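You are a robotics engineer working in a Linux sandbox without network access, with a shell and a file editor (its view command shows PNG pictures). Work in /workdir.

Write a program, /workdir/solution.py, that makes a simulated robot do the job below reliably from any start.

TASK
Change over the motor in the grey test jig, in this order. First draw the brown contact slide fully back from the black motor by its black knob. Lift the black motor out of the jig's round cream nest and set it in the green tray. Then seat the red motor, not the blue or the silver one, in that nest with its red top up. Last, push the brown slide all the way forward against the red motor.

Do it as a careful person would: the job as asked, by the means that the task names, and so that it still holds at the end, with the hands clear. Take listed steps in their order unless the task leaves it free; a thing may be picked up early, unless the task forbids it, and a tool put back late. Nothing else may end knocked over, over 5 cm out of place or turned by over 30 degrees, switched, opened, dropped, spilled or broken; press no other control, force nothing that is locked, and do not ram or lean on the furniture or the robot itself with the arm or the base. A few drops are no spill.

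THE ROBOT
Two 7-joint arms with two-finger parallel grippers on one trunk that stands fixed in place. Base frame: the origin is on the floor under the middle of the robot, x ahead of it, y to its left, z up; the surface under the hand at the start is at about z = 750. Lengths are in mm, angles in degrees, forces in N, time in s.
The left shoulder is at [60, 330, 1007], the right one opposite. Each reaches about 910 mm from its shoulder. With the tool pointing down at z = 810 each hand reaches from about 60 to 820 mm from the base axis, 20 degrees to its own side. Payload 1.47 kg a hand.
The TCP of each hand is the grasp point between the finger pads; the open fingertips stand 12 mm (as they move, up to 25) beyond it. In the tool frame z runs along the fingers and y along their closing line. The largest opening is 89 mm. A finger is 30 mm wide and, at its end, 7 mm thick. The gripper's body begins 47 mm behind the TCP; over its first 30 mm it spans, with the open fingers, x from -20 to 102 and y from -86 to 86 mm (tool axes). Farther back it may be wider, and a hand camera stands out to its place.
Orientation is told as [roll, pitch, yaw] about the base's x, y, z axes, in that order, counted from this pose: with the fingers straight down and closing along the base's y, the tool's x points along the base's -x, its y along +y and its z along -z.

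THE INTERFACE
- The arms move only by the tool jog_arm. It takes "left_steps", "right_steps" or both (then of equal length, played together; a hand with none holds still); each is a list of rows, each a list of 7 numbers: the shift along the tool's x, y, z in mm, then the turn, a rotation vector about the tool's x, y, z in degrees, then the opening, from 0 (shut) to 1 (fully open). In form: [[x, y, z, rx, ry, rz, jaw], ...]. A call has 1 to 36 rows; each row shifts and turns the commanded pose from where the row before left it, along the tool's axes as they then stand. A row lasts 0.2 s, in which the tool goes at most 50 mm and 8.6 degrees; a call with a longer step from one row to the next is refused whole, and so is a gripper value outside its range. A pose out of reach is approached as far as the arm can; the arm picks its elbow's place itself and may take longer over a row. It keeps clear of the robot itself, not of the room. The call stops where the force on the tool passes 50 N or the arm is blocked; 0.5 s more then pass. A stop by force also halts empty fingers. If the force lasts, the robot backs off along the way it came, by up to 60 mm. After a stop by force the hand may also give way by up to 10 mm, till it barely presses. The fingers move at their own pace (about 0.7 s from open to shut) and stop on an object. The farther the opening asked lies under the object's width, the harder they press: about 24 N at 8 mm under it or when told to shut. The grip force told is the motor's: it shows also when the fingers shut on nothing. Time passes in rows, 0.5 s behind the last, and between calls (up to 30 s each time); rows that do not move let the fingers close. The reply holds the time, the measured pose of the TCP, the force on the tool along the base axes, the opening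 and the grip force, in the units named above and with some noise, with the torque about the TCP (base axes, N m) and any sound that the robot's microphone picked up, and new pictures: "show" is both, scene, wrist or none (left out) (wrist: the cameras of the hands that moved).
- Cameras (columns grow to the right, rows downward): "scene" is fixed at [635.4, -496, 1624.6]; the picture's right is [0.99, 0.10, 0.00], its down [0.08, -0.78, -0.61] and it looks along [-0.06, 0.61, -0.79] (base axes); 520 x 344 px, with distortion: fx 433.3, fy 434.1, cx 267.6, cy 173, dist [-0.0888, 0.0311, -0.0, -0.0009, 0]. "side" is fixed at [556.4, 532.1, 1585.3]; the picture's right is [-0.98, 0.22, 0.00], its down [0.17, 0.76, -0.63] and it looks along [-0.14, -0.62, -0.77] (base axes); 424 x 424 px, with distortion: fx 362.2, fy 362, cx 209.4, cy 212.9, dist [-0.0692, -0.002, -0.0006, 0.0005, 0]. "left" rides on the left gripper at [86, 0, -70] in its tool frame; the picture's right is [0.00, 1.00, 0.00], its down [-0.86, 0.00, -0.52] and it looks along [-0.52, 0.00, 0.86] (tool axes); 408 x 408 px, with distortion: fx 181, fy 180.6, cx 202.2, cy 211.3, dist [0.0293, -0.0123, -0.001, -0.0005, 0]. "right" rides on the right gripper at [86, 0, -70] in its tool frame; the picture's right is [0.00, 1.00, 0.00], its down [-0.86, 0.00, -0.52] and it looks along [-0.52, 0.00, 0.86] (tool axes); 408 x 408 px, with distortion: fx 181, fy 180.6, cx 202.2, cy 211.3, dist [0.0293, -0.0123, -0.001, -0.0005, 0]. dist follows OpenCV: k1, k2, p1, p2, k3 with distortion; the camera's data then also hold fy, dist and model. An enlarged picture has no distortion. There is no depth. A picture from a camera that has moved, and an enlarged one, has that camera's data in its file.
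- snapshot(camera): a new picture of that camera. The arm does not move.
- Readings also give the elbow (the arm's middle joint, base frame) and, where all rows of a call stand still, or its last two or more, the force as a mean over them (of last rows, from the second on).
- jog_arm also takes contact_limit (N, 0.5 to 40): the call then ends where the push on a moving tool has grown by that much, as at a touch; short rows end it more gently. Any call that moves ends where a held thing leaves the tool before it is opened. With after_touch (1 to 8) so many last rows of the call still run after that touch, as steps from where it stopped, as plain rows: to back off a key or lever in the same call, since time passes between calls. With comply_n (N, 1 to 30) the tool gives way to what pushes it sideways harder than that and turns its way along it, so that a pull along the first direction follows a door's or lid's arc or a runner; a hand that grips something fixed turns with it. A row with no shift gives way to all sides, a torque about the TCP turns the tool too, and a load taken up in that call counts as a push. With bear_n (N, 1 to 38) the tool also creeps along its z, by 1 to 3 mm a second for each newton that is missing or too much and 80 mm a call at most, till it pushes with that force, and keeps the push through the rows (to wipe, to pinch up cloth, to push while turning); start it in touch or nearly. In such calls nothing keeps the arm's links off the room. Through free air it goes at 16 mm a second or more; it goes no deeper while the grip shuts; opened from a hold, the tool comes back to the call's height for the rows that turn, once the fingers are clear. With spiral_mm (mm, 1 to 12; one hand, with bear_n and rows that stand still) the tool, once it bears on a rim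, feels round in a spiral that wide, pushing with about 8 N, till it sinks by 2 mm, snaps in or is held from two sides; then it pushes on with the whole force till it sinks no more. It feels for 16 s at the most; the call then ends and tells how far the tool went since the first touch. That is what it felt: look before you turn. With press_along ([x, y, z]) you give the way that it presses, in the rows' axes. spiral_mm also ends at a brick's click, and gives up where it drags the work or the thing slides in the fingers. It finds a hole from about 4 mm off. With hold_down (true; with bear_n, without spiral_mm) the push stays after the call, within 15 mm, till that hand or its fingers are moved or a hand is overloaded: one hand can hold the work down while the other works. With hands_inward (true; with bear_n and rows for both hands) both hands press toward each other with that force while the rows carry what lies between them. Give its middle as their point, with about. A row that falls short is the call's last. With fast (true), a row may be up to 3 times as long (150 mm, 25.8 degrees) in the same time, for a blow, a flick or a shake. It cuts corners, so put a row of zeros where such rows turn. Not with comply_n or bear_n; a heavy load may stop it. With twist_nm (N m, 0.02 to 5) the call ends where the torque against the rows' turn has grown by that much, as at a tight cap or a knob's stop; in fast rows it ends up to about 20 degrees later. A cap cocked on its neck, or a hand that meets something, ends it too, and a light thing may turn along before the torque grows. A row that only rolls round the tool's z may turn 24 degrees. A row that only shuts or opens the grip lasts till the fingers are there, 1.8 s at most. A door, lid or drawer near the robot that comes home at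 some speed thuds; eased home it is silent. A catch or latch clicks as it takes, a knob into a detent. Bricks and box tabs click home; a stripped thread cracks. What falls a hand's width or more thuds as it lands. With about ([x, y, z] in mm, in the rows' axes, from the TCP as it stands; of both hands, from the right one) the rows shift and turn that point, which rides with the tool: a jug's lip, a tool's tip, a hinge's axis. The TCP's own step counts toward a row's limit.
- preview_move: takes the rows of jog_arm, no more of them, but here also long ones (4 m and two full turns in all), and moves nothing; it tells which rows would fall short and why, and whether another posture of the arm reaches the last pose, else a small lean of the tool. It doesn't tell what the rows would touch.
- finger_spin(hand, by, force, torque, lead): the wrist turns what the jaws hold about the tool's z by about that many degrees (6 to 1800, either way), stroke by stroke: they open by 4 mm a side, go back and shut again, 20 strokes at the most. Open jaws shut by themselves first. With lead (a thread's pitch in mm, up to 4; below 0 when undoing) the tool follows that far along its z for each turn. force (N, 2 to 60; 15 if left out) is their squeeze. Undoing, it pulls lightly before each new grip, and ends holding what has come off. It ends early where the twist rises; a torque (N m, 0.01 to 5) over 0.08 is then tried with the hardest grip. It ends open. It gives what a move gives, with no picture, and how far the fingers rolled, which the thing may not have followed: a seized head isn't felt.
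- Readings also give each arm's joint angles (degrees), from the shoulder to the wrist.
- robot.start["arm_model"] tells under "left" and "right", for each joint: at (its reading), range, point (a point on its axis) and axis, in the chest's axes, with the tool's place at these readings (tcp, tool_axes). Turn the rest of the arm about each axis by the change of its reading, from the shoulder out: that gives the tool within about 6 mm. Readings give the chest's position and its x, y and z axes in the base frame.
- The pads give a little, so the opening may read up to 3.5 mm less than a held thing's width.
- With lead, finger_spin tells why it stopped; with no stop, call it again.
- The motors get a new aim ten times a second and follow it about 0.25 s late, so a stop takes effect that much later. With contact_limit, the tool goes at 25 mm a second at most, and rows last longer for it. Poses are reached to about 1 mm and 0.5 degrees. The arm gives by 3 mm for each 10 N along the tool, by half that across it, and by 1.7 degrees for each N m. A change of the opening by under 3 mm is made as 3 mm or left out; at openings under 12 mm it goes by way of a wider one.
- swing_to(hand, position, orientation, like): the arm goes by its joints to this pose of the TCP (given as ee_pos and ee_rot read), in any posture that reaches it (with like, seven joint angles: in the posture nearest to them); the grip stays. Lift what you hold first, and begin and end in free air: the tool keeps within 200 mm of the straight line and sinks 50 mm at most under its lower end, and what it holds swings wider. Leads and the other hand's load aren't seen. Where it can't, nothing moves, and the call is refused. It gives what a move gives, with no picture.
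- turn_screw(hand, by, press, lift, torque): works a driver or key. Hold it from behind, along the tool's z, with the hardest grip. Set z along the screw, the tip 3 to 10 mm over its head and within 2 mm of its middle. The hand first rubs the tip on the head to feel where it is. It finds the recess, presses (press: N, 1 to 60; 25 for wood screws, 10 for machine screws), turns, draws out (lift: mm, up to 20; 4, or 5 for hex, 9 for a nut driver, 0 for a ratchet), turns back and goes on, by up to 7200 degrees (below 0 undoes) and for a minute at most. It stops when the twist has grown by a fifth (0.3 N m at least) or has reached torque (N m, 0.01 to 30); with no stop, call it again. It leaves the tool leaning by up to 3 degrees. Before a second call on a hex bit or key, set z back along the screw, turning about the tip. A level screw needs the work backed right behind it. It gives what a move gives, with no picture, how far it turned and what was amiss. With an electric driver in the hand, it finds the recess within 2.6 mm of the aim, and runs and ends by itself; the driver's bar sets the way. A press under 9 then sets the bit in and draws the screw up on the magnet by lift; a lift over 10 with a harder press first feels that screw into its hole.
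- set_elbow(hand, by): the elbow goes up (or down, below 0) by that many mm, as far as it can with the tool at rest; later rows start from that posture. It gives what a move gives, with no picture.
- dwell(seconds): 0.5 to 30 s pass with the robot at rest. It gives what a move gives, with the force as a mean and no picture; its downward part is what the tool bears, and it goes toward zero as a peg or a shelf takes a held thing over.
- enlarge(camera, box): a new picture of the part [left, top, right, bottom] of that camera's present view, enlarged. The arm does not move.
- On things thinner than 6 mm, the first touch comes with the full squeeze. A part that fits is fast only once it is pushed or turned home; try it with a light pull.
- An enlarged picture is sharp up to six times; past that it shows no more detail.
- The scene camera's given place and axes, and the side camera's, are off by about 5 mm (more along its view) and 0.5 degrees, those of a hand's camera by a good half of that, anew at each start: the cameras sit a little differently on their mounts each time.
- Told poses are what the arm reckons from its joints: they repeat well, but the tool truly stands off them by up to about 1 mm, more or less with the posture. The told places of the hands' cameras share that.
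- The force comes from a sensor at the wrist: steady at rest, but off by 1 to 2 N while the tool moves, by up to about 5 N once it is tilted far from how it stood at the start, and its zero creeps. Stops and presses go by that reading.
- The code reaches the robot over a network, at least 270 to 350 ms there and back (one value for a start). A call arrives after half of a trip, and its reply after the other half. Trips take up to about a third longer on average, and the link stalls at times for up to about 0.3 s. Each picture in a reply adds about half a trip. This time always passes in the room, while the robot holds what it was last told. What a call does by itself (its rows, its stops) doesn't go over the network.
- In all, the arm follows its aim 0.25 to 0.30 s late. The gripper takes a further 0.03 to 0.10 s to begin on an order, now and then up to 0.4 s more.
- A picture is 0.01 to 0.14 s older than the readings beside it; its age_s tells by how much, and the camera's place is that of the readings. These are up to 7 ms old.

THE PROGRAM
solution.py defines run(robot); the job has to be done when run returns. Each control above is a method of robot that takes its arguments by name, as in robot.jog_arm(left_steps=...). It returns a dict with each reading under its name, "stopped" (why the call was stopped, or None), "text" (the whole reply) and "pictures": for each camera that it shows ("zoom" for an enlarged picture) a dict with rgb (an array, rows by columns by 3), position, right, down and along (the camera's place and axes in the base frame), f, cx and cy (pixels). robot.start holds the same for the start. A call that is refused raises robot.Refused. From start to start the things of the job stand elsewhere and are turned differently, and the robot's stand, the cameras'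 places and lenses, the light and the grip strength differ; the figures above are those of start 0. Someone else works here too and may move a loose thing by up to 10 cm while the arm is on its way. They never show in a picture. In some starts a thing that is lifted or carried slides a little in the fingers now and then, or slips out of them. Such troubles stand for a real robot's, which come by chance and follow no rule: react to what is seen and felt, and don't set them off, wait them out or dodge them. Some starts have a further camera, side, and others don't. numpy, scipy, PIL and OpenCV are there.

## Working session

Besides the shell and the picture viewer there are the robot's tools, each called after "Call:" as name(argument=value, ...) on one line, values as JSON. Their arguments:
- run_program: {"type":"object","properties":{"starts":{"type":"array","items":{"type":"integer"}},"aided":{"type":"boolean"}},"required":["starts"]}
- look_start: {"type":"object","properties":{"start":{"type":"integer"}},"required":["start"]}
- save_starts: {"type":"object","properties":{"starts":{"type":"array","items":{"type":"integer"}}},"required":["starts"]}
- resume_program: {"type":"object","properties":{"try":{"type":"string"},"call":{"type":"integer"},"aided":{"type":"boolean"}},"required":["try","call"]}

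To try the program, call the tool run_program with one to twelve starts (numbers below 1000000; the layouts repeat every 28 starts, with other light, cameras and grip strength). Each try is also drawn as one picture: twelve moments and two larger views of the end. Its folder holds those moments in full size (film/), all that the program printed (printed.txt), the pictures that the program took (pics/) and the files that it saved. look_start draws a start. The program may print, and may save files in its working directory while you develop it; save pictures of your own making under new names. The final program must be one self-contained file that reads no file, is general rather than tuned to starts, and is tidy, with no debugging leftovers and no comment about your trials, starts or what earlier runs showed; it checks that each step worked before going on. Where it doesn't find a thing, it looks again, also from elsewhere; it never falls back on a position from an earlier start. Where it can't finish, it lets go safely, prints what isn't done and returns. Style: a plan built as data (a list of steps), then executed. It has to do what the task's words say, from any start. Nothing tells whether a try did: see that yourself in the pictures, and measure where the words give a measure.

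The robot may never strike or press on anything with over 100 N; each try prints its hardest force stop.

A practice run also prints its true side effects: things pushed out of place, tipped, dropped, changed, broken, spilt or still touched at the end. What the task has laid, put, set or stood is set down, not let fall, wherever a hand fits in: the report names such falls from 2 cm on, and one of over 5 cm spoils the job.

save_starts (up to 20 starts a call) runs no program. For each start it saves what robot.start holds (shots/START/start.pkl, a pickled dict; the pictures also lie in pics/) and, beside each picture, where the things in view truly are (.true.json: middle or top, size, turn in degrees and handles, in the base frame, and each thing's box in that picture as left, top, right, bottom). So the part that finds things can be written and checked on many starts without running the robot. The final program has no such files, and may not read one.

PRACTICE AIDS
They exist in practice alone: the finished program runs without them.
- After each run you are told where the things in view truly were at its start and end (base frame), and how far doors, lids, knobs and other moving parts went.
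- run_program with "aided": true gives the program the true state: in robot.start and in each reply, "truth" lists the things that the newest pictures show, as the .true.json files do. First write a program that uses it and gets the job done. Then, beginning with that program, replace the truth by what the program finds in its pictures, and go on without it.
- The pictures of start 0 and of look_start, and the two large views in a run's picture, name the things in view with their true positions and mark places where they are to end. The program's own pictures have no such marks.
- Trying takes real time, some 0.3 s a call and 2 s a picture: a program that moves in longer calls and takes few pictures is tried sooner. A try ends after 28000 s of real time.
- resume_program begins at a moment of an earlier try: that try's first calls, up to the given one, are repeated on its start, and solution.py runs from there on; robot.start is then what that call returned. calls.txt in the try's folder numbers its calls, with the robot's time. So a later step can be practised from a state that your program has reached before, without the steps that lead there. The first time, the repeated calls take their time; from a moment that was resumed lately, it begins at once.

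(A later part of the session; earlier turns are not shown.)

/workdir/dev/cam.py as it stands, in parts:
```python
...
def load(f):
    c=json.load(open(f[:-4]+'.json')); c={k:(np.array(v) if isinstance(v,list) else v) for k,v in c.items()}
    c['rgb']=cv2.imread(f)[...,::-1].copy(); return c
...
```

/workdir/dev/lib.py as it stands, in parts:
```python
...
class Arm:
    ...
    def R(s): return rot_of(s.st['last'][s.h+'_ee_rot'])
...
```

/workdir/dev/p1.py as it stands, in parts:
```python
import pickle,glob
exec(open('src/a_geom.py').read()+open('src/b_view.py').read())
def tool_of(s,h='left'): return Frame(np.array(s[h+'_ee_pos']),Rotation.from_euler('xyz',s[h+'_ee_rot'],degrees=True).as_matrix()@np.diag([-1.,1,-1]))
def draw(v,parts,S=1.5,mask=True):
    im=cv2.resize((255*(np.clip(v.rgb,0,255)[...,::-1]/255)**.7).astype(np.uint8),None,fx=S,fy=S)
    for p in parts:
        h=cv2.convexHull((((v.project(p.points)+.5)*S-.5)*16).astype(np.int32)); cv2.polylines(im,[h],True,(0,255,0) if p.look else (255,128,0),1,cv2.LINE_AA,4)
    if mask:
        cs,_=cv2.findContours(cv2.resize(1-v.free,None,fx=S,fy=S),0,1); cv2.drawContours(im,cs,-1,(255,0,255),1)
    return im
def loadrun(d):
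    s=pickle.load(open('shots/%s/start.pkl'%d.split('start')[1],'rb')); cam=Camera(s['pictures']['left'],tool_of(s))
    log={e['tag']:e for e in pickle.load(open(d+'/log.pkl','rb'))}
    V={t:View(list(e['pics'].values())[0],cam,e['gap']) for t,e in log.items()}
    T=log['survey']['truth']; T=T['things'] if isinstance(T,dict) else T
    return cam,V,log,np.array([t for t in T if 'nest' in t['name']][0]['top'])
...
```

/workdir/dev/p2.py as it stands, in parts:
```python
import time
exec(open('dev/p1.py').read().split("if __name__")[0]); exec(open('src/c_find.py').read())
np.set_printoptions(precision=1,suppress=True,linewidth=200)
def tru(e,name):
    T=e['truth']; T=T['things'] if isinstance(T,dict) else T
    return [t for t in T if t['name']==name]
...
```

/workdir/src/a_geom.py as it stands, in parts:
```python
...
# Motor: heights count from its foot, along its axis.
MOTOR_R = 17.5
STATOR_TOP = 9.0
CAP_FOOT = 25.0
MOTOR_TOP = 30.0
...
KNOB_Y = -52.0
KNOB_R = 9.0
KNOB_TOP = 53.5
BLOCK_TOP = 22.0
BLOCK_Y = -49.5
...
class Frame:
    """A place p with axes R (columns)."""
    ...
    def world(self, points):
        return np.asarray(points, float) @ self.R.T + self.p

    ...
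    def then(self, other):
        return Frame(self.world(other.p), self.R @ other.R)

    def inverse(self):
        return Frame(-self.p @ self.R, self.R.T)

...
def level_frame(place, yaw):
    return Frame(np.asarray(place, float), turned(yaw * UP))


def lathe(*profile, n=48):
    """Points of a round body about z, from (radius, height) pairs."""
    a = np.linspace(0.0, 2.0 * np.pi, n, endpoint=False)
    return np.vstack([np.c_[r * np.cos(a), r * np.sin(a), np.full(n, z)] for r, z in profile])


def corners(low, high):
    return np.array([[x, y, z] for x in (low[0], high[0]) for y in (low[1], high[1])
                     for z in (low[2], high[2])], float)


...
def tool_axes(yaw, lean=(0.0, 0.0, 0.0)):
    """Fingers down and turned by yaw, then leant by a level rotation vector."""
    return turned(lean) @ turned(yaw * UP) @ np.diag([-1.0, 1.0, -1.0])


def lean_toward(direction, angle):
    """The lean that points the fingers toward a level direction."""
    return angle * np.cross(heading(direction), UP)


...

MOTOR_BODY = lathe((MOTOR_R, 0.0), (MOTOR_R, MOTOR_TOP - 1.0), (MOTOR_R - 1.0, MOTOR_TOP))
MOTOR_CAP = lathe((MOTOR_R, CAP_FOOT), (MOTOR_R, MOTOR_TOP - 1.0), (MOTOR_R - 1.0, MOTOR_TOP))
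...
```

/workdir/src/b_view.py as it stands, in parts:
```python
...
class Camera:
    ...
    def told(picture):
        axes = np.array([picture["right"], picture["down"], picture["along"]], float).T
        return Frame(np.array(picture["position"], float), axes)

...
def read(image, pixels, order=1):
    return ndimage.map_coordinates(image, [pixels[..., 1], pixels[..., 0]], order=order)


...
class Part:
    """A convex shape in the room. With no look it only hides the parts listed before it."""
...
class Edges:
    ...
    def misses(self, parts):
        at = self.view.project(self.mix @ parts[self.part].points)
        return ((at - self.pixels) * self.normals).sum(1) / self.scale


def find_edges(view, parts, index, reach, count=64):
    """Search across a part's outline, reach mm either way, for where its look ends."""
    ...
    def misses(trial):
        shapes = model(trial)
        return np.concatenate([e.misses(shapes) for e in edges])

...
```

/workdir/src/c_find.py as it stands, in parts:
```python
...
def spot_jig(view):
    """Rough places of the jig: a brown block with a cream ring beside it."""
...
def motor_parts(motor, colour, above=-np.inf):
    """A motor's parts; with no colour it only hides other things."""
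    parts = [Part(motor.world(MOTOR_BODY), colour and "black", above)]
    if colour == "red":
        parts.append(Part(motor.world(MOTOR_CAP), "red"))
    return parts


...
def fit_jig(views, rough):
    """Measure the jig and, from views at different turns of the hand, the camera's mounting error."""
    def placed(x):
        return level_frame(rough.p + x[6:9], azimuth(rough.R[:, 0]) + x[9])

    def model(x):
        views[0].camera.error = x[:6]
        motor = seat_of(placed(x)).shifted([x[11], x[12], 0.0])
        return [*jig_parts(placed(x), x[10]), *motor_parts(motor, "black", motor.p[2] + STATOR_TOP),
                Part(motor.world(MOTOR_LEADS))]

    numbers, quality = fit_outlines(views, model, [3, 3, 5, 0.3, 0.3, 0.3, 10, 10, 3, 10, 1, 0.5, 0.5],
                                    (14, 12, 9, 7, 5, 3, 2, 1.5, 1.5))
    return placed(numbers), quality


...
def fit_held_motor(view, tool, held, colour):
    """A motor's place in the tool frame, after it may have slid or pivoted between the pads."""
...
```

View /workdir/dev/m.png

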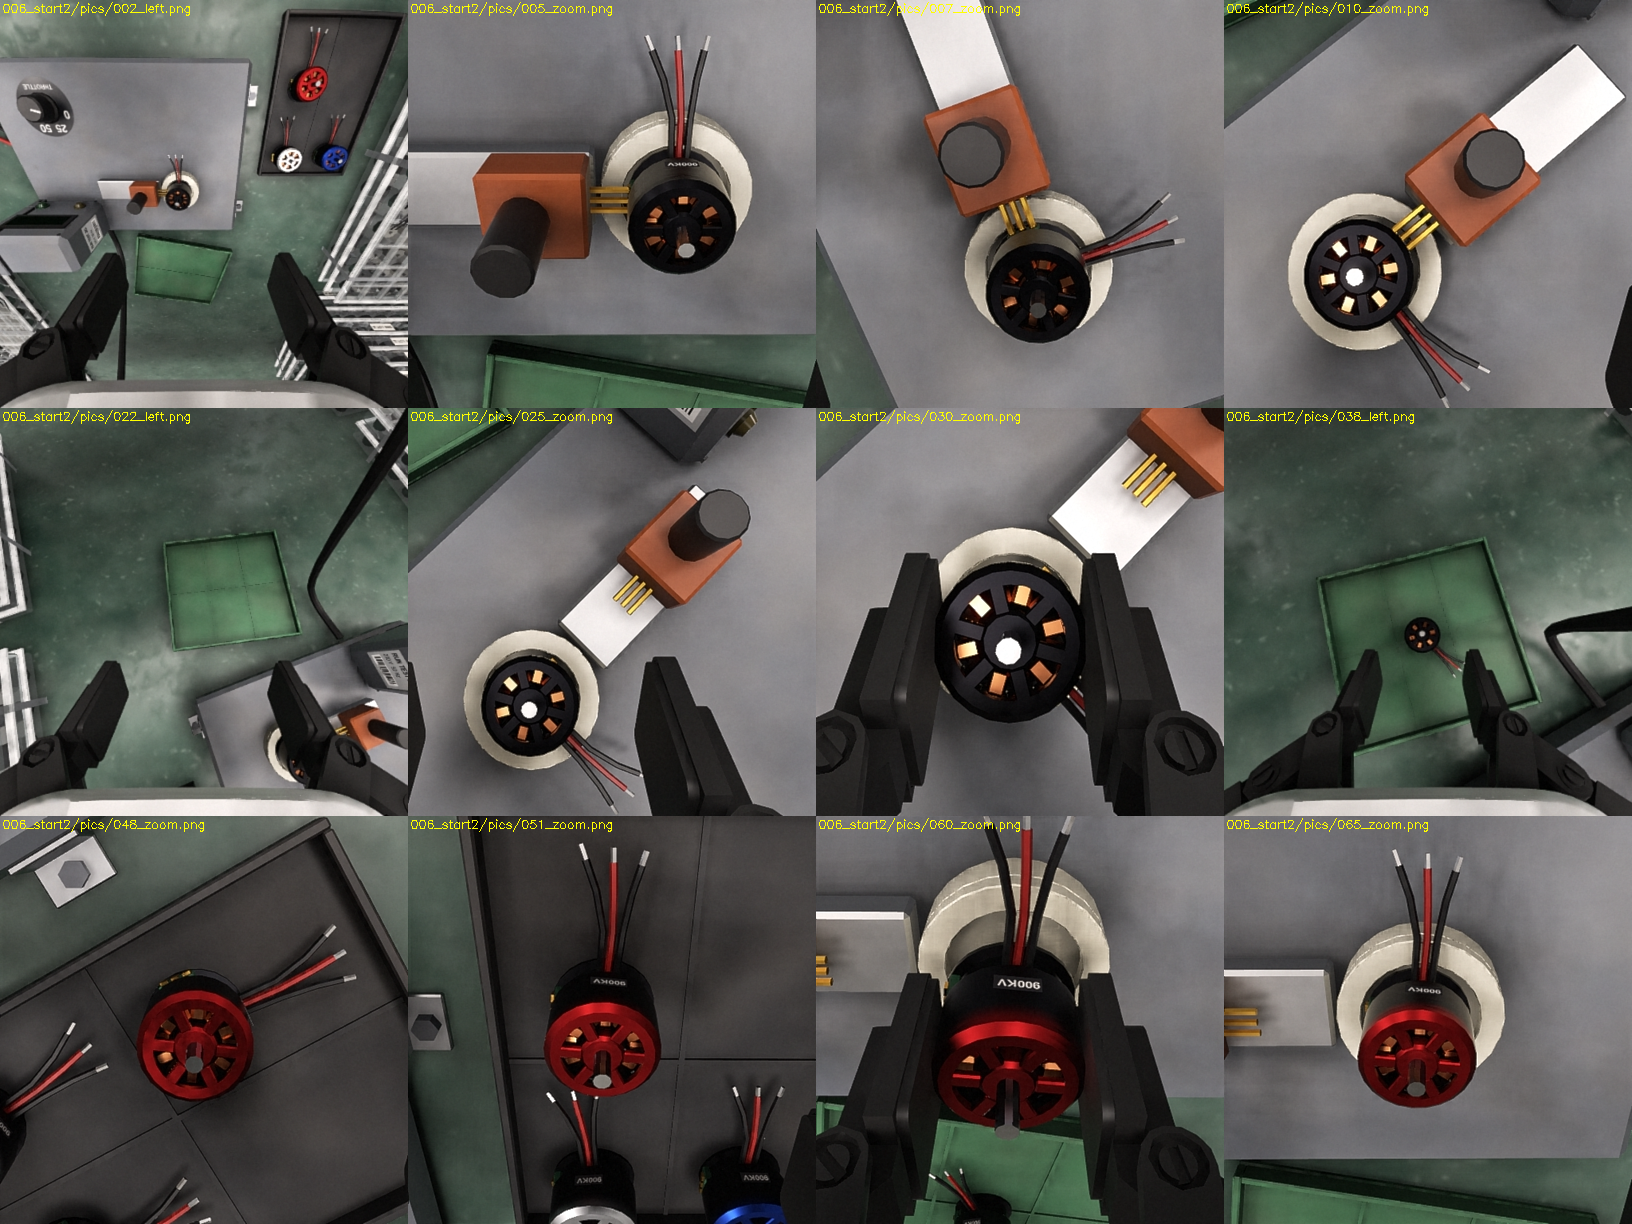

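```bash
cd /workdir && cat > dev/p3.py <<'EOF'
exec(open('dev/p2.py').read().split("if __name__=='__main__':\n for")[0])
np.set_printoptions(precision=2,suppress=True,linewidth=220)
names='ringR ringTop blkX blkY0 blkY1 blkTop blkBot knobR knobTop motR shoulder topR top capfoot'.split()
base=np.array([28,5,16,-67,-32,22,3,9,53.5,17.5,28,15.5,30,25])
res=[]
for d in sorted(glob.glob('runs/006_*')):
    cam,V,log,n=loadrun(d)
    def rotor(tag,near):
        c=[np.array(t['centre']) for t in tru(log[tag],'motor rotor')]
        return min(c,key=lambda q:np.linalg.norm(q-near))
    red=rotor('r1',n+[-130,163,-20]); red[2]=754; seated=rotor('seated',n+[0,0,20]); seated[2]=797
    def parts(x,kind):
        cam.error=x[:6]; D=dict(zip(names,base+x[6:6+len(base)])); J=level_frame(n,0); e=x[6+len(base):]
        body=lathe((D['motR'],0),(D['motR'],D['shoulder']),(D['topR'],D['top']))
        cap=lathe((D['motR'],D['capfoot']),(D['motR'],D['shoulder']),(D['topR'],D['top']))
        ring=Part(J.world(lathe((D['ringR'],-12),(D['ringR'],D['ringTop']))),'cream',n[2]+2)
        if kind=='jig':
            return [ring,Part(J.world(PINS)),Part(J.world(corners((-D['blkX'],D['blkY0'],D['blkBot']),(D['blkX'],D['blkY1'],D['blkTop']))),'brown'),
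              Part(J.world(lathe((D['knobR'],22),(D['knobR'],D['knobTop']))+[0,-52,0]),'grey'),Part(J.world(body),'black',n[2]+10),Part(level_frame(n,180).world(MOTOR_LEADS))]
        if kind=='red': return [Part(body+red+[e[0],e[1],0],'black',764),Part(cap+red+[e[0],e[1],0],'red')]
        if kind=='empty': return [ring]
        return [ring,Part(body+seated+[e[2],e[3],0],'black',807),Part(cap+seated+[e[2],e[3],0],'red'),Part(level_frame(n,180).world(MOTOR_LEADS))]
    use=[('v1','jig'),('v2','jig'),('v3','jig'),('r1','red'),('r2','red'),('e1','empty'),('e2','empty'),('seated','seated')]
    spread=np.array([3,3,5,.3,.3,.3]+[3]*len(base)+[.3]*4); x=np.zeros(len(spread))
    for reach in (9,7,5,3,2,1.2,1.2,1.2):
        E=[(find_edges(V[t],parts(x,k),i,reach),k) for t,k in use for i,p in enumerate(parts(x,k)) if p.look]
        def mis(x):
            P={k:parts(x,k) for k in set(k for _,k in use)}
            return np.concatenate([e.misses(P[k]) for e,k in E])
        m=mis(x); S=np.stack([mis(x+u)-m for u in np.diag(spread)/100],1)*100; ch=np.zeros(len(x))
        for w in (3,2,1,1):
            W=.25/((reach/4)**2+((m+S@ch)/w)**2); ch=-np.linalg.solve(S.T*W@S+np.eye(len(x)),S.T@(W*m)+x/spread)
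        x=x+ch*spread
    print(d[-6:],x[:6],base+x[6:6+len(base)],x[-4:],'%.2f'%np.median(abs(mis(x)))); res.append(base+x[6:6+len(base)])
    if d.endswith('2'):
        ims=[draw(V[t],parts(x,k),1.3) for t,k in use if t not in('e1','v3')]
        cv2.imwrite('dev/m.png',np.vstack([np.hstack(ims[:3]),np.hstack(ims[3:])]))
print(dict(zip(names,np.mean(res,0).round(1))))
EOF
python3 dev/p3.py
```

```text
start0 [-0.5   0.67 -4.61 -0.21 -0.57  0.45] [ 28.01   5.64  16.17 -67.45 -32.54  21.82   3.52   8.57  54.67  17.22  29.7   15.5   30.    27.1 ] [ 0.43 -0.41  0.05 -0.02] 0.26
start1 [-1.65 -0.32 -1.34 -0.26 -0.02  0.04] [ 27.78   4.86  16.11 -67.   -32.02  21.14   3.08   8.76  53.11  17.27  28.65  15.5   30.    26.46] [ 0.06 -0.26 -0.04 -0.31] 0.10
start2 [ 0.93 -3.96  2.22  0.23  0.15 -0.02] [ 27.87   4.28  16.12 -67.05 -31.54  20.31   2.32   8.76  52.63  17.3   27.73  15.69  29.88  24.82] [-0.05 -0.29 -0.28  0.02] 0.09
start3 [ 0.99  0.83  0.67 -0.21 -0.77  0.6 ] [ 27.82   5.92  16.13 -67.46 -32.38  21.41   3.88   8.53  54.32  17.1   29.19  15.5   30.    25.18] [ 0.47 -0.52  0.2  -0.19] 0.22
start4 [ 0.07  0.67  1.19 -0.1  -0.09  0.09] [ 27.9    5.06  16.1  -66.77 -32.24  21.21   2.6    8.7   53.12  17.21  28.53  15.5   30.    25.59] [-0.12 -0.28 -0.25 -0.34] 0.10
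start5 [-1.88  0.56 -7.44 -0.21 -0.03  0.36] [ 27.88   5.31  16.09 -66.99 -32.18  21.86   2.79   8.67  53.82  17.25  29.37  15.5   30.    26.82] [ 0.23 -0.66 -0.2  -0.02] 0.18
{'ringR': np.float64(27.9), 'ringTop': np.float64(5.2), 'blkX': np.float64(16.1), 'blkY0': np.float64(-67.1), 'blkY1': np.float64(-32.1), 'blkTop': np.float64(21.3), 'blkBot': np.float64(3.0), 'knobR': np.float64(8.7), 'knobTop': np.float64(53.6), 'motR': np.float64(17.2), 'shoulder': np.float64(28.9), 'topR': np.float64(15.5), 'top': np.float64(30.0), 'capfoot': np.float64(26.0)}
```

View /workdir/dev/m.png

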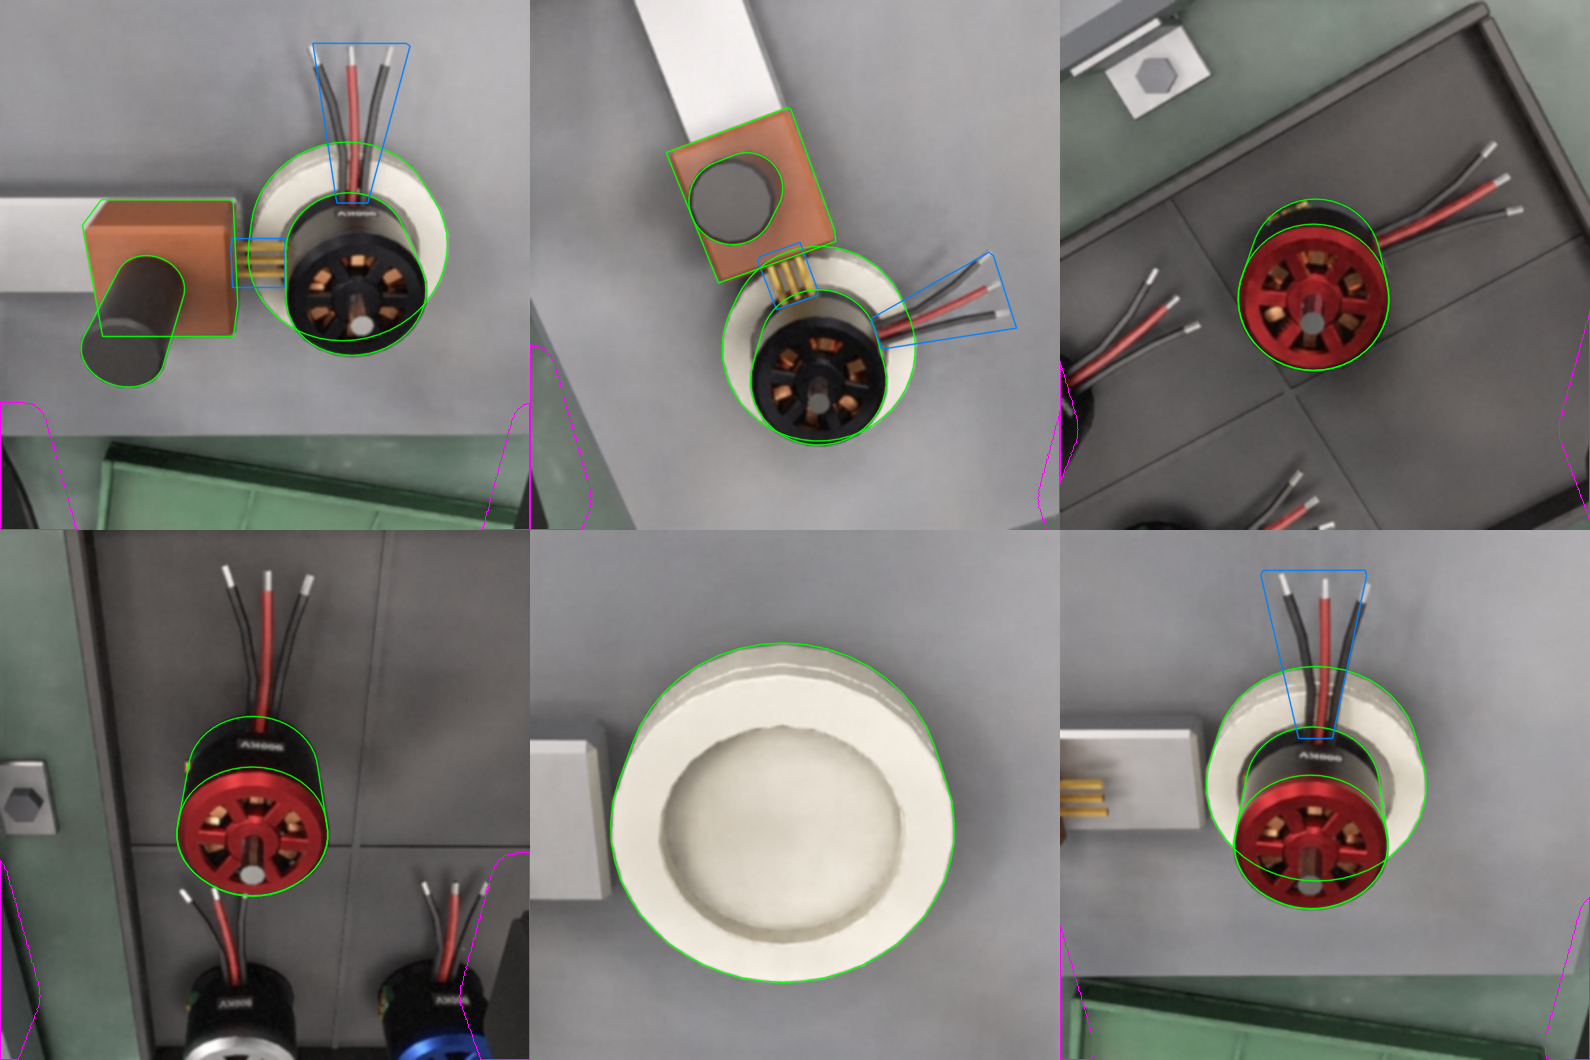

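```bash
cd /workdir && python3 - <<'EOF'
import re
s=open('src/a_geom.py').read()
s=s.replace("MOTOR_R = 17.5","MOTOR_R = 17.3").replace("CAP_FOOT = 25.0","CAP_FOOT = 26.0\nCAP_EDGE = 28.5").replace("KNOB_R = 9.0","KNOB_R = 8.7").replace("KNOB_TOP = 53.5","KNOB_TOP = 53.2").replace("BLOCK_TOP = 22.0","BLOCK_TOP = 21.0")
s=s.replace("(MOTOR_R, MOTOR_TOP - 1.0), (MOTOR_R - 1.0, MOTOR_TOP)","(MOTOR_R, CAP_EDGE), (MOTOR_R - 1.7, MOTOR_TOP)")
open('src/a_geom.py','w').write(s)
s=open('src/c_find.py').read()
s=s.replace("[3, 3, 5, 0.3, 0.3, 0.3, 10, 10, 3, 10, 1, 0.5, 0.5]","[3, 3, 5, 0.3, 0.3, 0.3, 10, 10, 0.7, 10, 1, 0.5, 0.5]")
open('src/c_find.py','w').write(s)
EOF
python3 dev/p2.py; grep -h '"nest' -r shots/0/pics/000_scene.true.json | head -2; python3 - <<'EOF'
import json,glob
zs=set()
for k in range(36):
    for f in glob.glob(f'/workdir/shots/{k}/pics/*.true.json'):
        T=json.load(open(f)); T=T['things'] if isinstance(T,dict) else T
        for t in T:
            if 'nest' in t['name']: zs.add((k,tuple(t['top']),t.get('yaw')))
print(sorted(zs))
EOF
```

```text
runs/006_start0 2 [0.6 1.6 0. ] -5 fit [ 0.2 -0.8  0. ] -0.1 q 0.95 [-2.7 -0.3 -3.7 -0.3  0.1  0.1] slide 36.8 0.92 -0.0 0.96
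   tray ['[-2.   0.3] -1', '[3.7 2.1] -1', '[3.1 1.1] -1'] [ 1.4  1.1 -4.1] 0.86 black [ 0.7 -0.3 -0.5] tilt 1.6 lead 180 red [ 0.5 -0.5  0.3] tilt 0.9 lead 175
   held ['[-0.5  0.3 35.8] -1.1 q0.78 (tcp [-130.   164.5   -6.6])', '[-1.9  0.3 36.5] 2.8 q0.83 (tcp [ 0.1  1.2 50.6])'] 1.1s [101.4  99.6  96.7]
runs/006_start1 2 [-3.8  2.7  0. ] -4 fit [ 0.4 -0.2 -0.6] -0.2 q 0.95 [-1.5 -0.4 -0.8 -0.2 -0.1  0.1] slide 36.1 0.92 -0.1 0.95
   tray ['[-2.2  0.7] 0', '[-2.5  1.2] 0', '[2. 3.] 0'] [ 1.5  2.  -6.7] 0.91 black [ 0.3  0.3 -0.7] tilt 0.9 lead -178 red [-0.4 -0.3 -0.1] tilt 1.2 lead 176
   held ['[-1.3  0.  36.8] -1.7 q0.82 (tcp [-131.3  161.3   -6.4])', '[-2.7  0.1 37.1] 4.4 q0.86 (tcp [ 0.1 -0.1 49.9])'] 1.0s [153.6 148.5 145.1]
runs/006_start2 2 [ 1.3 -0.9  0. ] -2 fit [-0.3  0.1 -0.2] 0.2 q 0.95 [ 1.1 -4.2  1.7  0.1  0.1 -0.1] slide 36.4 0.92 0.0 0.95
   tray ['[-1.7  3.3] 0', '[3.9 1.6] 1', '[2.7 1.6] 0'] [-0.   0.1 -4. ] 1.00 black [ 0.2  0.6 -0.4] tilt 1.4 lead -179 red [-0.1  0.1 -0.3] tilt 1.0 lead 175
   held ['[-0.  -0.1 33.5] -1.9 q0.84 (tcp [-131.   161.3   -8.8])', '[-2.1  0.  34.3] 5.1 q0.87 (tcp [-0.2 -0.5 48.3])'] 1.0s [134.2 130.4 130.8]
runs/006_start3 2 [-1.8 -0.6  0. ] -1 fit [-0.2 -0.7 -0. ] 0.4 q 0.95 [-1.2 -0.1  0.7 -0.3 -0.1  0. ] slide 36.6 0.93 0.2 0.97
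   tray ['[1.5 0.3] 89', '[8.8 0.1] 90', '[4.3 1.5] 1'] [ 1.   0.8 -4.9] 0.94 black [ 0.8 -0.4 -1.1] tilt 2.1 lead 180 red [ 1.  -0.4 -0. ] tilt 2.4 lead 175
   held ['[-1.1 -0.2 37.2] -0.5 q0.82 (tcp [-131.3  161.8   -4.9])', '[-3.1 -0.1 38.2] 5.0 q0.88 (tcp [-0.5 -0.4 51.3])'] 1.1s [170.5 169.4 169.5]
runs/006_start4 2 [-5.1  2.2  0. ] -1 fit [ 0.4  0.  -0.9] -0.1 q 0.95 [ 0.2  0.6  1.9 -0.1 -0.2  0.2] slide 36.5 0.91 0.1 0.95
   tray ['[-3.3 -0.2] -1', '[0.4 4. ] -1', '[0.2 3.9] -1'] [ 2.  -2.8  0.5] 0.93 black [ 0.9  0.7 -1.6] tilt 1.7 lead 180 red [-0.5 -0.4  0.1] tilt 0.6 lead 176
   held ['[-0.5  0.  36.3] -1.0 q0.81 (tcp [-130.5  162.    -6.6])', '[-2.4 -0.  37.4] 4.0 q0.85 (tcp [ 0.1 -0.4 49.5])'] 1.0s [134.9 136.3 143.7]
runs/006_start5 2 [1.4 1.2 0. ] -5 fit [ 0.7 -0.5 -1. ] -0.1 q 0.96 [-2.7  0.3 -6.  -0.1  0.1  0.1] slide 36.4 0.93 -0.1 0.96
   tray ['[-2.5 -0.4] 1', '[ 2.2 -3. ] -90', '[0.8 3.9] 0'] [ 0.2 -0.9 -2.7] 0.93 black [ 1.1 -0.2 -1.5] tilt 1.2 lead 180 red [-0.1 -1.1  0. ] tilt 0.8 lead 176
   held ['[-1.1  0.  34.8] -1.6 q0.83 (tcp [-130.9  161.3   -8.6])', '[-2.8 -0.  35.4] 4.1 q0.85 (tcp [ 0.2 -0.3 49.1])'] 1.0s [115.7 116.7 119.9]
[(0, (515.0, -30.0, 797.0), -90.0), (1, (565.0, -30.0, 797.0), -90.0), (2, (565.0, -30.0, 797.0), -90.0), (3, (565.0, -30.0, 797.0), -90.0), (4, (615.0, -30.0, 797.0), -90.0), (5, (515.0, -30.0, 797.0), -90.0), (6, (565.0, 20.0, 797.0), -90.0), (7, (565.0, 20.0, 797.0), -90.0), (8, (615.0, -30.0, 797.0), -90.0), (9, (565.0, -30.0, 797.0), -90.0), (10, (515.0, -80.0, 797.0), -90.0), (11, (615.0, -30.0, 797.0), -90.0), (12, (565.0, -30.0, 797.0), -90.0), (13, (615.0, -30.0, 797.0), -90.0), (14, (515.0, -30.0, 797.0), -90.0), (15, (565.0, -30.0, 797.0), -90.0), (16, (615.0, -30.0, 797.0), -90.0), (17, (515.0, 20.0, 797.0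), -90.0), (18, (615.0, -30.0, 797.0), -90.0), (19, (565.0, -30.0, 797.0), -90.0), (20, (615.0, -30.0, 797.0), -90.0), (21, (565.0, -30.0, 797.0), -90.0), (22, (515.0, -30.0, 797.0), -90.0), (23, (565.0, -30.0, 797.0), -90.0), (24, (615.0, -30.0, 797.0), -90.0), (25, (565.0, -30.0, 797.0), -90.0), (26, (565.0, -30.0, 797.0), -90.0), (27, (565.0, -30.0, 797.0), -90.0), (28, (515.0, -30.0, 797.0), -90.0), (29, (565.0, -30.0, 797.0), -90.0), (30, (565.0, -30.0, 797.0), -90.0), (31, (565.0, -30.0, 797.0), -90.0), (32, (615.0, -30.0, 797.0), -90.0), (33, (515.0, -30.0, 797.0), -90.0), (34, (565.0, 20.0, 797.0), -90.0), (35, (565.0, 20.0, 797.0), -90.0)]
```

```bash
cd /workdir && cat > dev/p4.py <<'EOF'
exec(open('dev/p2.py').read().split("if __name__=='__main__':\n for")[0])
ims=[]
for d in ['runs/006_start1','runs/006_start4']:
    cam,V,log,n=loadrun(d)
    r=list(spot_jig(V['survey'])); J,q=fit_jig([V['v1'],V['v2'],V['v3']],r[0])
    for t in ('heldr','heldr2'):
        tool=V[t].told.then(cam.on_tool.inverse()); h=Frame(np.array([0,0,36.5]),np.diag([1.,-1,-1]))
        ims.append(draw(V[t],motor_parts(tool.then(h),'red')+[Part(tool.then(h).world(lathe((17.3,9.5))))],1.3))
for f in ('048_zoom','051_zoom'):
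    ims.append(cv2.resize(cv2.imread(f'runs/005_start9/pics/{f}.png'),ims[0].shape[1::-1]))
cv2.imwrite('dev/m.png',np.vstack([np.hstack(ims[:3]),np.hstack(ims[3:])]))
EOF
python3 dev/p4.py; python3 - <<'EOF'
import json
T=json.load(open('/workdir/shots/2/pics/000_scene.true.json')); T=T['things'] if isinstance(T,dict) else T
for t in T:
    if 'motor' in t['name'] or 'nest' in t['name']: print(t)
EOF
```

```text
{'name': 'nutless brushless motor', 'centre': [546.0, -30.0, 802.0], 'size': [35.0, 72.0, 9.0], 'yaw': -90.0, 'tilt': 0, 'foot_top_z': [797.0, 806.0], 'box': [225, 198, 256, 218]}
{'name': 'tested motor tray', 'top': [792.0, -50.0, 754.0], 'size': [186.0, 176.0], 'yaw': 77.0}
{'name': 'nutless brushless motor', 'centre': [416.0, 135.0, 758.0], 'size': [35.0, 72.0, 9.0], 'yaw': -96.0, 'tilt': 0, 'foot_top_z': [754.0, 763.0], 'box': [310, 245, 343, 265]}
{'name': 'run test jig nest', 'top': [565.0, -30.0, 797.0], 'size': [40.0, 40.0], 'yaw': -90.0}
{'name': 'motor rotor', 'centre': [435.0, 133.0, 774.0], 'moves': 'turns', 'axis': [0.0, 0.0, 1.0], 'pivot': [435.0, 133.0, 774.0], 'now': 0.0, 'shut_open': [0.0, 360.0], 'box': [310, 243, 328, 262]}
{'name': 'motor rotor', 'centre': [524.0, 129.0, 774.0], 'moves': 'turns', 'axis': [0.0, 0.0, 1.0], 'pivot': [524.0, 129.0, 774.0], 'now': 0.0, 'shut_open': [0.0, 360.0], 'box': [272, 257, 289, 277]}
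{'name': 'motor rotor', 'centre': [522.0, 192.0, 774.0], 'moves': 'turns', 'axis': [0.0, 0.0, 1.0], 'pivot': [522.0, 192.0, 774.0], 'now': 0.0, 'shut_open': [0.0, 360.0], 'box': [286, 281, 304, 302]}
{'name': 'motor rotor', 'centre': [565.0, -30.0, 817.0], 'moves': 'turns', 'axis': [0.0, 0.0, 1.0], 'pivot': [565.0, -30.0, 817.0], 'now': 0.0, 'shut_open': [0.0, 360.0], 'box': [224, 197, 241, 215]}
{'name': 'untested motor tray', 'centre': [460.0, 162.0, 757.0], 'size': [136.0, 188.0, 14.0], 'yaw': -90.0, 'tilt': 0, 'foot_top_z': [750.0, 764.0], 'box': [260, 231, 371, 319]}
{'name': 'nutless brushless motor', 'centre': [505.0, 127.0, 758.0], 'size': [35.0, 72.0, 9.0], 'yaw': -85.0, 'tilt': 0, 'foot_top_z': [754.0, 763.0], 'box': [272, 255, 304, 279]}
{'name': 'nutless brushless motor', 'centre': [503.0, 192.0, 758.0], 'size': [35.0, 72.0, 9.0], 'yaw': -91.0, 'tilt': 0, 'foot_top_z': [754.0, 763.0], 'box': [286, 280, 321, 304]}
```

View /workdir/dev/m.png

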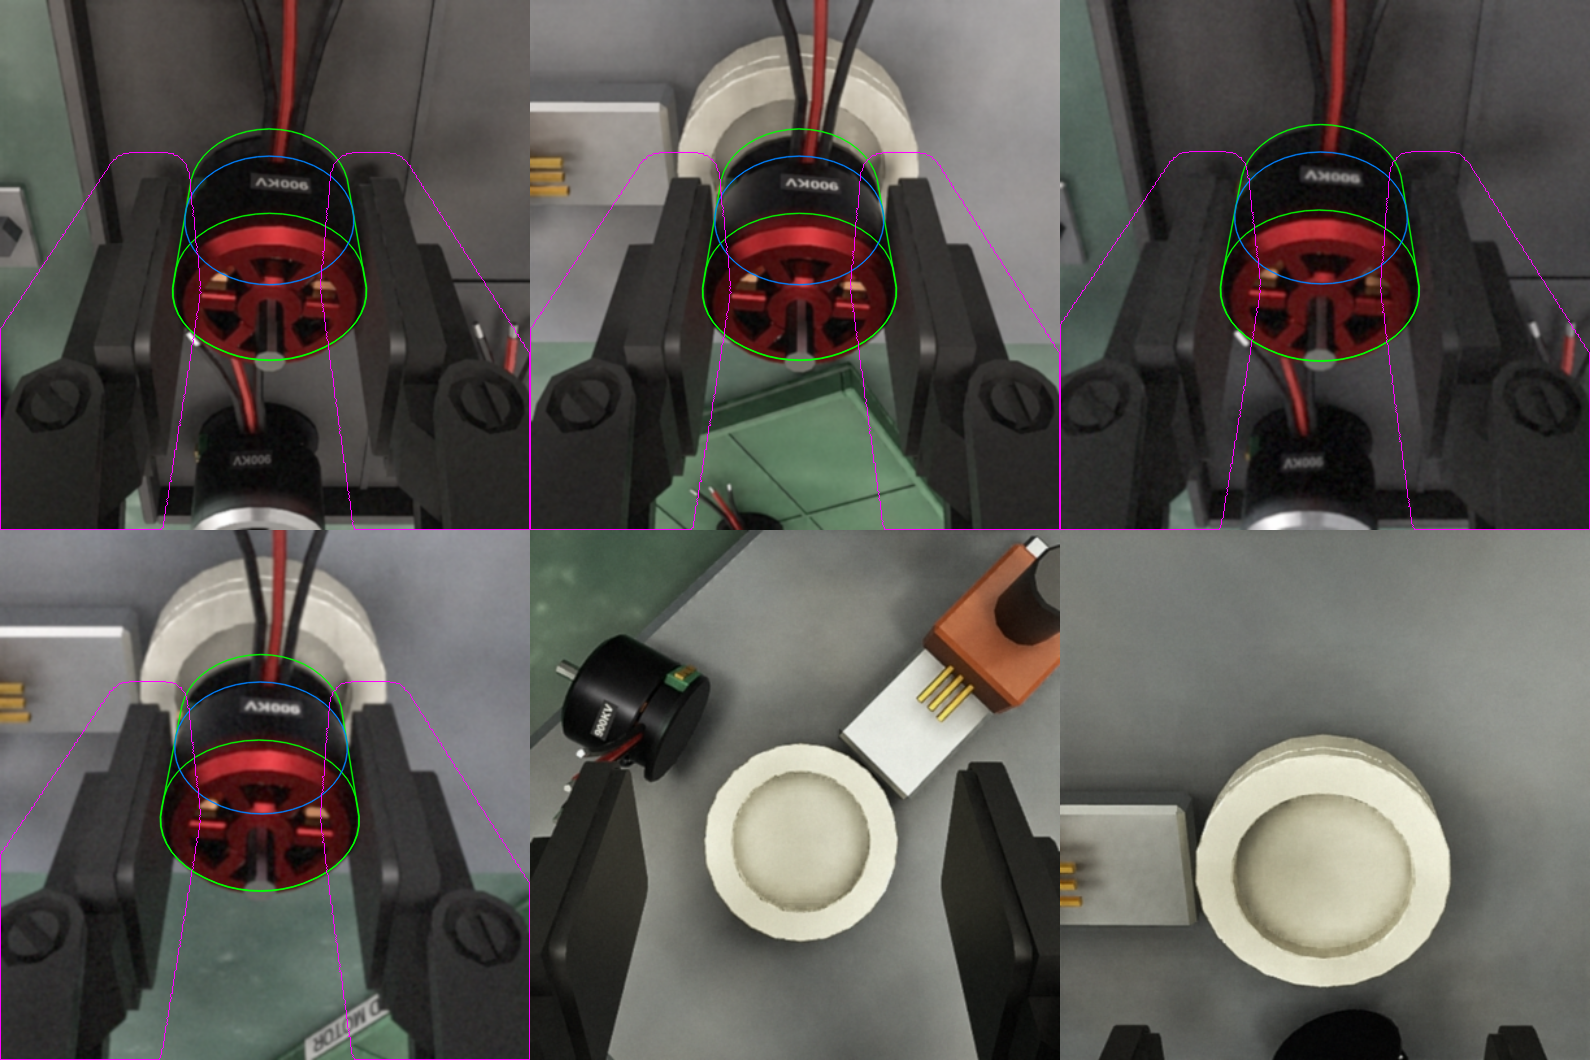

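```bash
cd /workdir && python3 - <<'EOF'
import pickle,numpy as np
s=pickle.load(open('shots/0/start.pkl','rb'))
print(s.keys())
m=s['arm_model']['left']
print(m if not isinstance(m,dict) else {k:v for k,v in m.items()})
P=[]
for k in range(36):
    s=pickle.load(open(f'shots/{k}/start.pkl','rb')); P.append(s['left_ee_pos']+s['left_ee_rot']+s['right_ee_pos']+s['right_ee_rot']+s['chest position'])
P=np.array(P); np.set_printoptions(suppress=True,linewidth=200); print(P.min(0)); print(P.max(0))
EOF
for r in 17.3 16.5 15.8; do sed -i "s/^MOTOR_BODY = .*/MOTOR_BODY = lathe(($r, 0.0), (MOTOR_R, STATOR_TOP), (MOTOR_R, CAP_EDGE), (MOTOR_R - 1.7, MOTOR_TOP))/" src/a_geom.py; echo $r; python3 dev/p2.py | grep held | cut -c1-150; done
```

```text
dict_keys(['stopped', 'text', 'clock', 'left_ee_pos', 'left_ee_rot', 'left_force', 'left_moment', 'left_finger_gap', 'left_finger_force', 'left_joint angles', 'left_elbow', 'right_ee_pos', 'right_ee_rot', 'right_force', 'right_moment', 'right_finger_gap', 'right_finger_force', 'right_joint angles', 'right_elbow', 'chest position', 'chest axes', 'pictures', 'arm_model'])
{'at': [43.67, -10.62, -15.56, 115.28, -2.93, 74.84, -150.9], 'range': [[-175.0, 175.0], [-116.0, 118.0], [-175.0, 175.0], [-3.0, 181.0], [-175.0, 175.0], [-95.0, 178.0], [-175.0, 175.0]], 'point': [[60.0, 330.0, 0.0], [60.0, 330.0, 0.0], [21.0, 367.3, 288.0], [66.6, 343.1, 297.3], [375.0, 175.8, 283.3], [375.0, 175.8, 283.3], [441.6, 138.7, 186.4]], 'axis': [[0.0, 0.0, -1.0], [0.6906, 0.7233, 0.0], [0.1333, -0.1272, -0.9829], [0.4746, 0.8788, -0.0494], [-0.8436, 0.4702, 0.2593], [0.4868, 0.8735, -0.0001], [-0.002, 0.0012, 1.0]], 'slides': [False, False, False, False, False, False, False], 'tcp': [441.9, 138.5, 36.6], 'tool_axes': [[-1.0, 0.0006, -0.002], [0.0006, 1.0, -0.0012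], [0.002, -0.0012, -1.0]]}
[ 357.4   92.6 1008.6   -0.1   -0.2   -0.2  360.4 -290.5 1013.8   -0.2   -0.1   -0.2   -0.3   -0.2 1006.8]
[ 457.4  201.3 1116.3    0.1    0.1    0.1  492.1 -128.3 1117.5    0.1    0.1    0.1    0.2    0.2 1007.2]
17.3
   held ['[-0.5  0.3 35.8] -1.0 q0.78 (tcp [-130.   164.5   -6.6])', '[-1.9  0.3 36.5] 2.8 q0.83 (tcp [ 0.1  1.2 50.6])'] 1.1s [101.4  99.6  96.7]
   held ['[-1.3  0.  36.8] -1.7 q0.82 (tcp [-131.3  161.3   -6.4])', '[-2.8  0.1 37.1] 4.4 q0.86 (tcp [ 0.1 -0.1 49.9])'] 1.2s [153.6 148.5 145.1]
   held ['[-0.  -0.1 33.5] -1.9 q0.84 (tcp [-131.   161.3   -8.8])', '[-2.1 -0.  34.3] 5.1 q0.87 (tcp [-0.2 -0.5 48.3])'] 1.1s [134.2 130.4 130.8]
   held ['[-1.1 -0.2 37.2] -0.5 q0.82 (tcp [-131.3  161.8   -4.9])', '[-3.1 -0.1 38.3] 5.0 q0.88 (tcp [-0.5 -0.4 51.3])'] 1.0s [170.5 169.4 169.5]
   held ['[-0.5  0.  36.4] -0.9 q0.81 (tcp [-130.5  162.    -6.6])', '[-2.4 -0.  37.4] 4.0 q0.85 (tcp [ 0.1 -0.4 49.5])'] 1.0s [134.9 136.3 143.7]
   held ['[-1.1  0.  34.7] -1.6 q0.85 (tcp [-130.9  161.3   -8.6])', '[-2.8  0.  35.5] 4.1 q0.85 (tcp [ 0.2 -0.3 49.1])'] 1.1s [115.7 116.7 119.9]
16.5
   held ['[ 1.5  0.2 34.5] -2.2 q0.80 (tcp [-130.   164.5   -6.6])', '[ 0.1  0.2 35.3] 1.6 q0.86 (tcp [ 0.1  1.2 50.6])'] 1.0s [101.4  99.6  96.7]
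   held ['[ 0.4  0.  35.6] -2.8 q0.80 (tcp [-131.3  161.3   -6.4])', '[-0.9  0.  36. ] 3.1 q0.86 (tcp [ 0.1 -0.1 49.9])'] 1.1s [153.6 148.5 145.1]
   held ['[ 1.7 -0.1 32.5] -2.9 q0.84 (tcp [-131.   161.3   -8.8])', '[-0.2  0.  33.2] 3.8 q0.84 (tcp [-0.2 -0.5 48.3])'] 1.1s [134.2 130.4 130.8]
   held ['[ 0.7 -0.2 36.1] -1.7 q0.80 (tcp [-131.3  161.8   -4.9])', '[-1.3 -0.1 37.2] 3.7 q0.88 (tcp [-0.5 -0.4 51.3])'] 1.0s [170.5 169.4 169.5]
   held ['[ 1.4  0.1 35.2] -2.3 q0.83 (tcp [-130.5  162.    -6.6])', '[-0.6  0.  36.3] 2.6 q0.85 (tcp [ 0.1 -0.4 49.5])'] 1.0s [134.9 136.3 143.7]
   held ['[ 0.7  0.  33.6] -2.7 q0.80 (tcp [-130.9  161.3   -8.6])', '[-0.9 -0.  34.3] 2.8 q0.85 (tcp [ 0.2 -0.3 49.1])'] 1.0s [115.7 116.7 119.9]
15.8
   held ['[ 3.2  0.1 33.3] -3.1 q0.80 (tcp [-130.   164.5   -6.6])', '[ 1.7  0.2 34.3] 0.5 q0.86 (tcp [ 0.1  1.2 50.6])'] 1.0s [101.4  99.6  96.7]
   held ['[ 2.   0.1 34.7] -3.7 q0.80 (tcp [-131.3  161.3   -6.4])', '[ 0.7  0.  35.1] 2.0 q0.86 (tcp [ 0.1 -0.1 49.9])'] 1.0s [153.6 148.5 145.1]
   held ['[ 3.3 -0.  31.5] -3.8 q0.84 (tcp [-131.   161.3   -8.8])', '[ 1.4  0.1 32.3] 2.8 q0.84 (tcp [-0.2 -0.5 48.3])'] 1.0s [134.2 130.4 130.8]
   held ['[ 2.3 -0.1 35.1] -2.8 q0.82 (tcp [-131.3  161.8   -4.9])', '[ 0.4 -0.1 36.1] 2.5 q0.88 (tcp [-0.5 -0.4 51.3])'] 1.0s [170.5 169.4 169.5]
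   held ['[ 3.   0.1 34.1] -3.3 q0.85 (tcp [-130.5  162.    -6.6])', '[ 1.1  0.  35.3] 1.4 q0.85 (tcp [ 0.1 -0.4 49.5])'] 1.0s [134.9 136.3 143.7]
   held ['[ 2.2  0.  32.6] -3.6 q0.80 (tcp [-130.9  161.3   -8.6])', '[ 0.7 -0.  33.3] 1.8 q0.86 (tcp [ 0.2 -0.3 49.1])'] 1.1s [115.7 116.7 119.9]
```

```bash
cd /workdir && sed -i "s/^MOTOR_BODY = .*/MOTOR_BODY = lathe((MOTOR_R - 0.8, 0.0), (MOTOR_R, STATOR_TOP), (MOTOR_R, CAP_EDGE), (MOTOR_R - 1.7, MOTOR_TOP))/" src/a_geom.py; cat > dev/p4.py <<'EOF'
exec(open('dev/p2.py').read().split("if __name__=='__main__':\n for")[0])
ims=[]
for d in sorted(glob.glob('runs/006_*')):
    cam,V,log,n=loadrun(d)
    r=list(spot_jig(V['survey'])); J,q=fit_jig([V['v1'],V['v2'],V['v3']],r[0]); o=[]
    for t in ('heldr','heldr2','heldb','heldb2'):
        V[t].free[:]=1
        tool=V[t].told.then(cam.on_tool.inverse()); col='red' if 'r' in t else 'black'
        h0=Frame(np.array([0,0,35.]),np.diag([1.,-1,-1])) if col=='red' else Frame(np.array([-7,0,36.]),tool_axes(180,lean_toward(0,40))).inverse()
        h,q=fit_held_motor(V[t],tool,h0,col); o.append('%s %.1f q%.2f'%(tool.R@(h.p-h0.p),np.degrees(np.cross(h0.R[:,2],h.R[:,2])[1]),q))
        if d[-1] in '14': ims.append(draw(V[t],motor_parts(tool.then(h),col),1.0))
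    print(o)
cv2.imwrite('dev/m.png',np.vstack([np.hstack(ims[:4]),np.hstack(ims[4:])]))
EOF
python3 dev/p4.py
```

```text
['[-1.   0.1 -0.1] 2.2 q0.72', '[ 0.3  0.2 -0.8] -1.3 q0.73', '[ 0.8 -1.2  1.1] -0.2 q1.00', '[ 1.1 -0.9  1.1] -0.4 q0.95']
['[ 0.1  0.1 -1.4] 3.1 q0.73', '[ 1.3 -0.  -1.7] -2.7 q0.77', '[ 0.2 -0.3 -1.3] -0.2 q0.98', '[ 0.8 -0.4 -1.4] -0.8 q0.98']
['[-1.4 -0.1  2.1] 3.3 q0.68', '[0.3 0.  1.5] -3.4 q0.78', '[-0.3  0.3 -0. ] -0.7 q1.00', '[-0. -0. -0.] -0.2 q0.97']
['[-0.2 -0.1 -1.8] 2.0 q0.74', '[ 1.8 -0.2 -2.9] -3.3 q0.79', '[ 0.7 -0.5 -0.1] 0.3 q1.00', '[ 0.7 -0.   0.2] -0.2 q1.00']
['[-0.7  0.2 -1.1] 2.5 q0.72', '[ 0.9 -0.  -1.9] -2.2 q0.79', '[ 0.6 -0.8 -1. ] -0.1 q1.00', '[ 1.2 -0.5 -0.6] -0.0 q0.95']
['[-0.3 -0.   0.8] 3.0 q0.72', '[ 1.3 -0.1  0.1] -2.5 q0.69', '[ 0.4 -0.4 -1.5] -0.1 q1.00', '[ 0.6 -0.2 -1.3] -0.3 q0.97']
```

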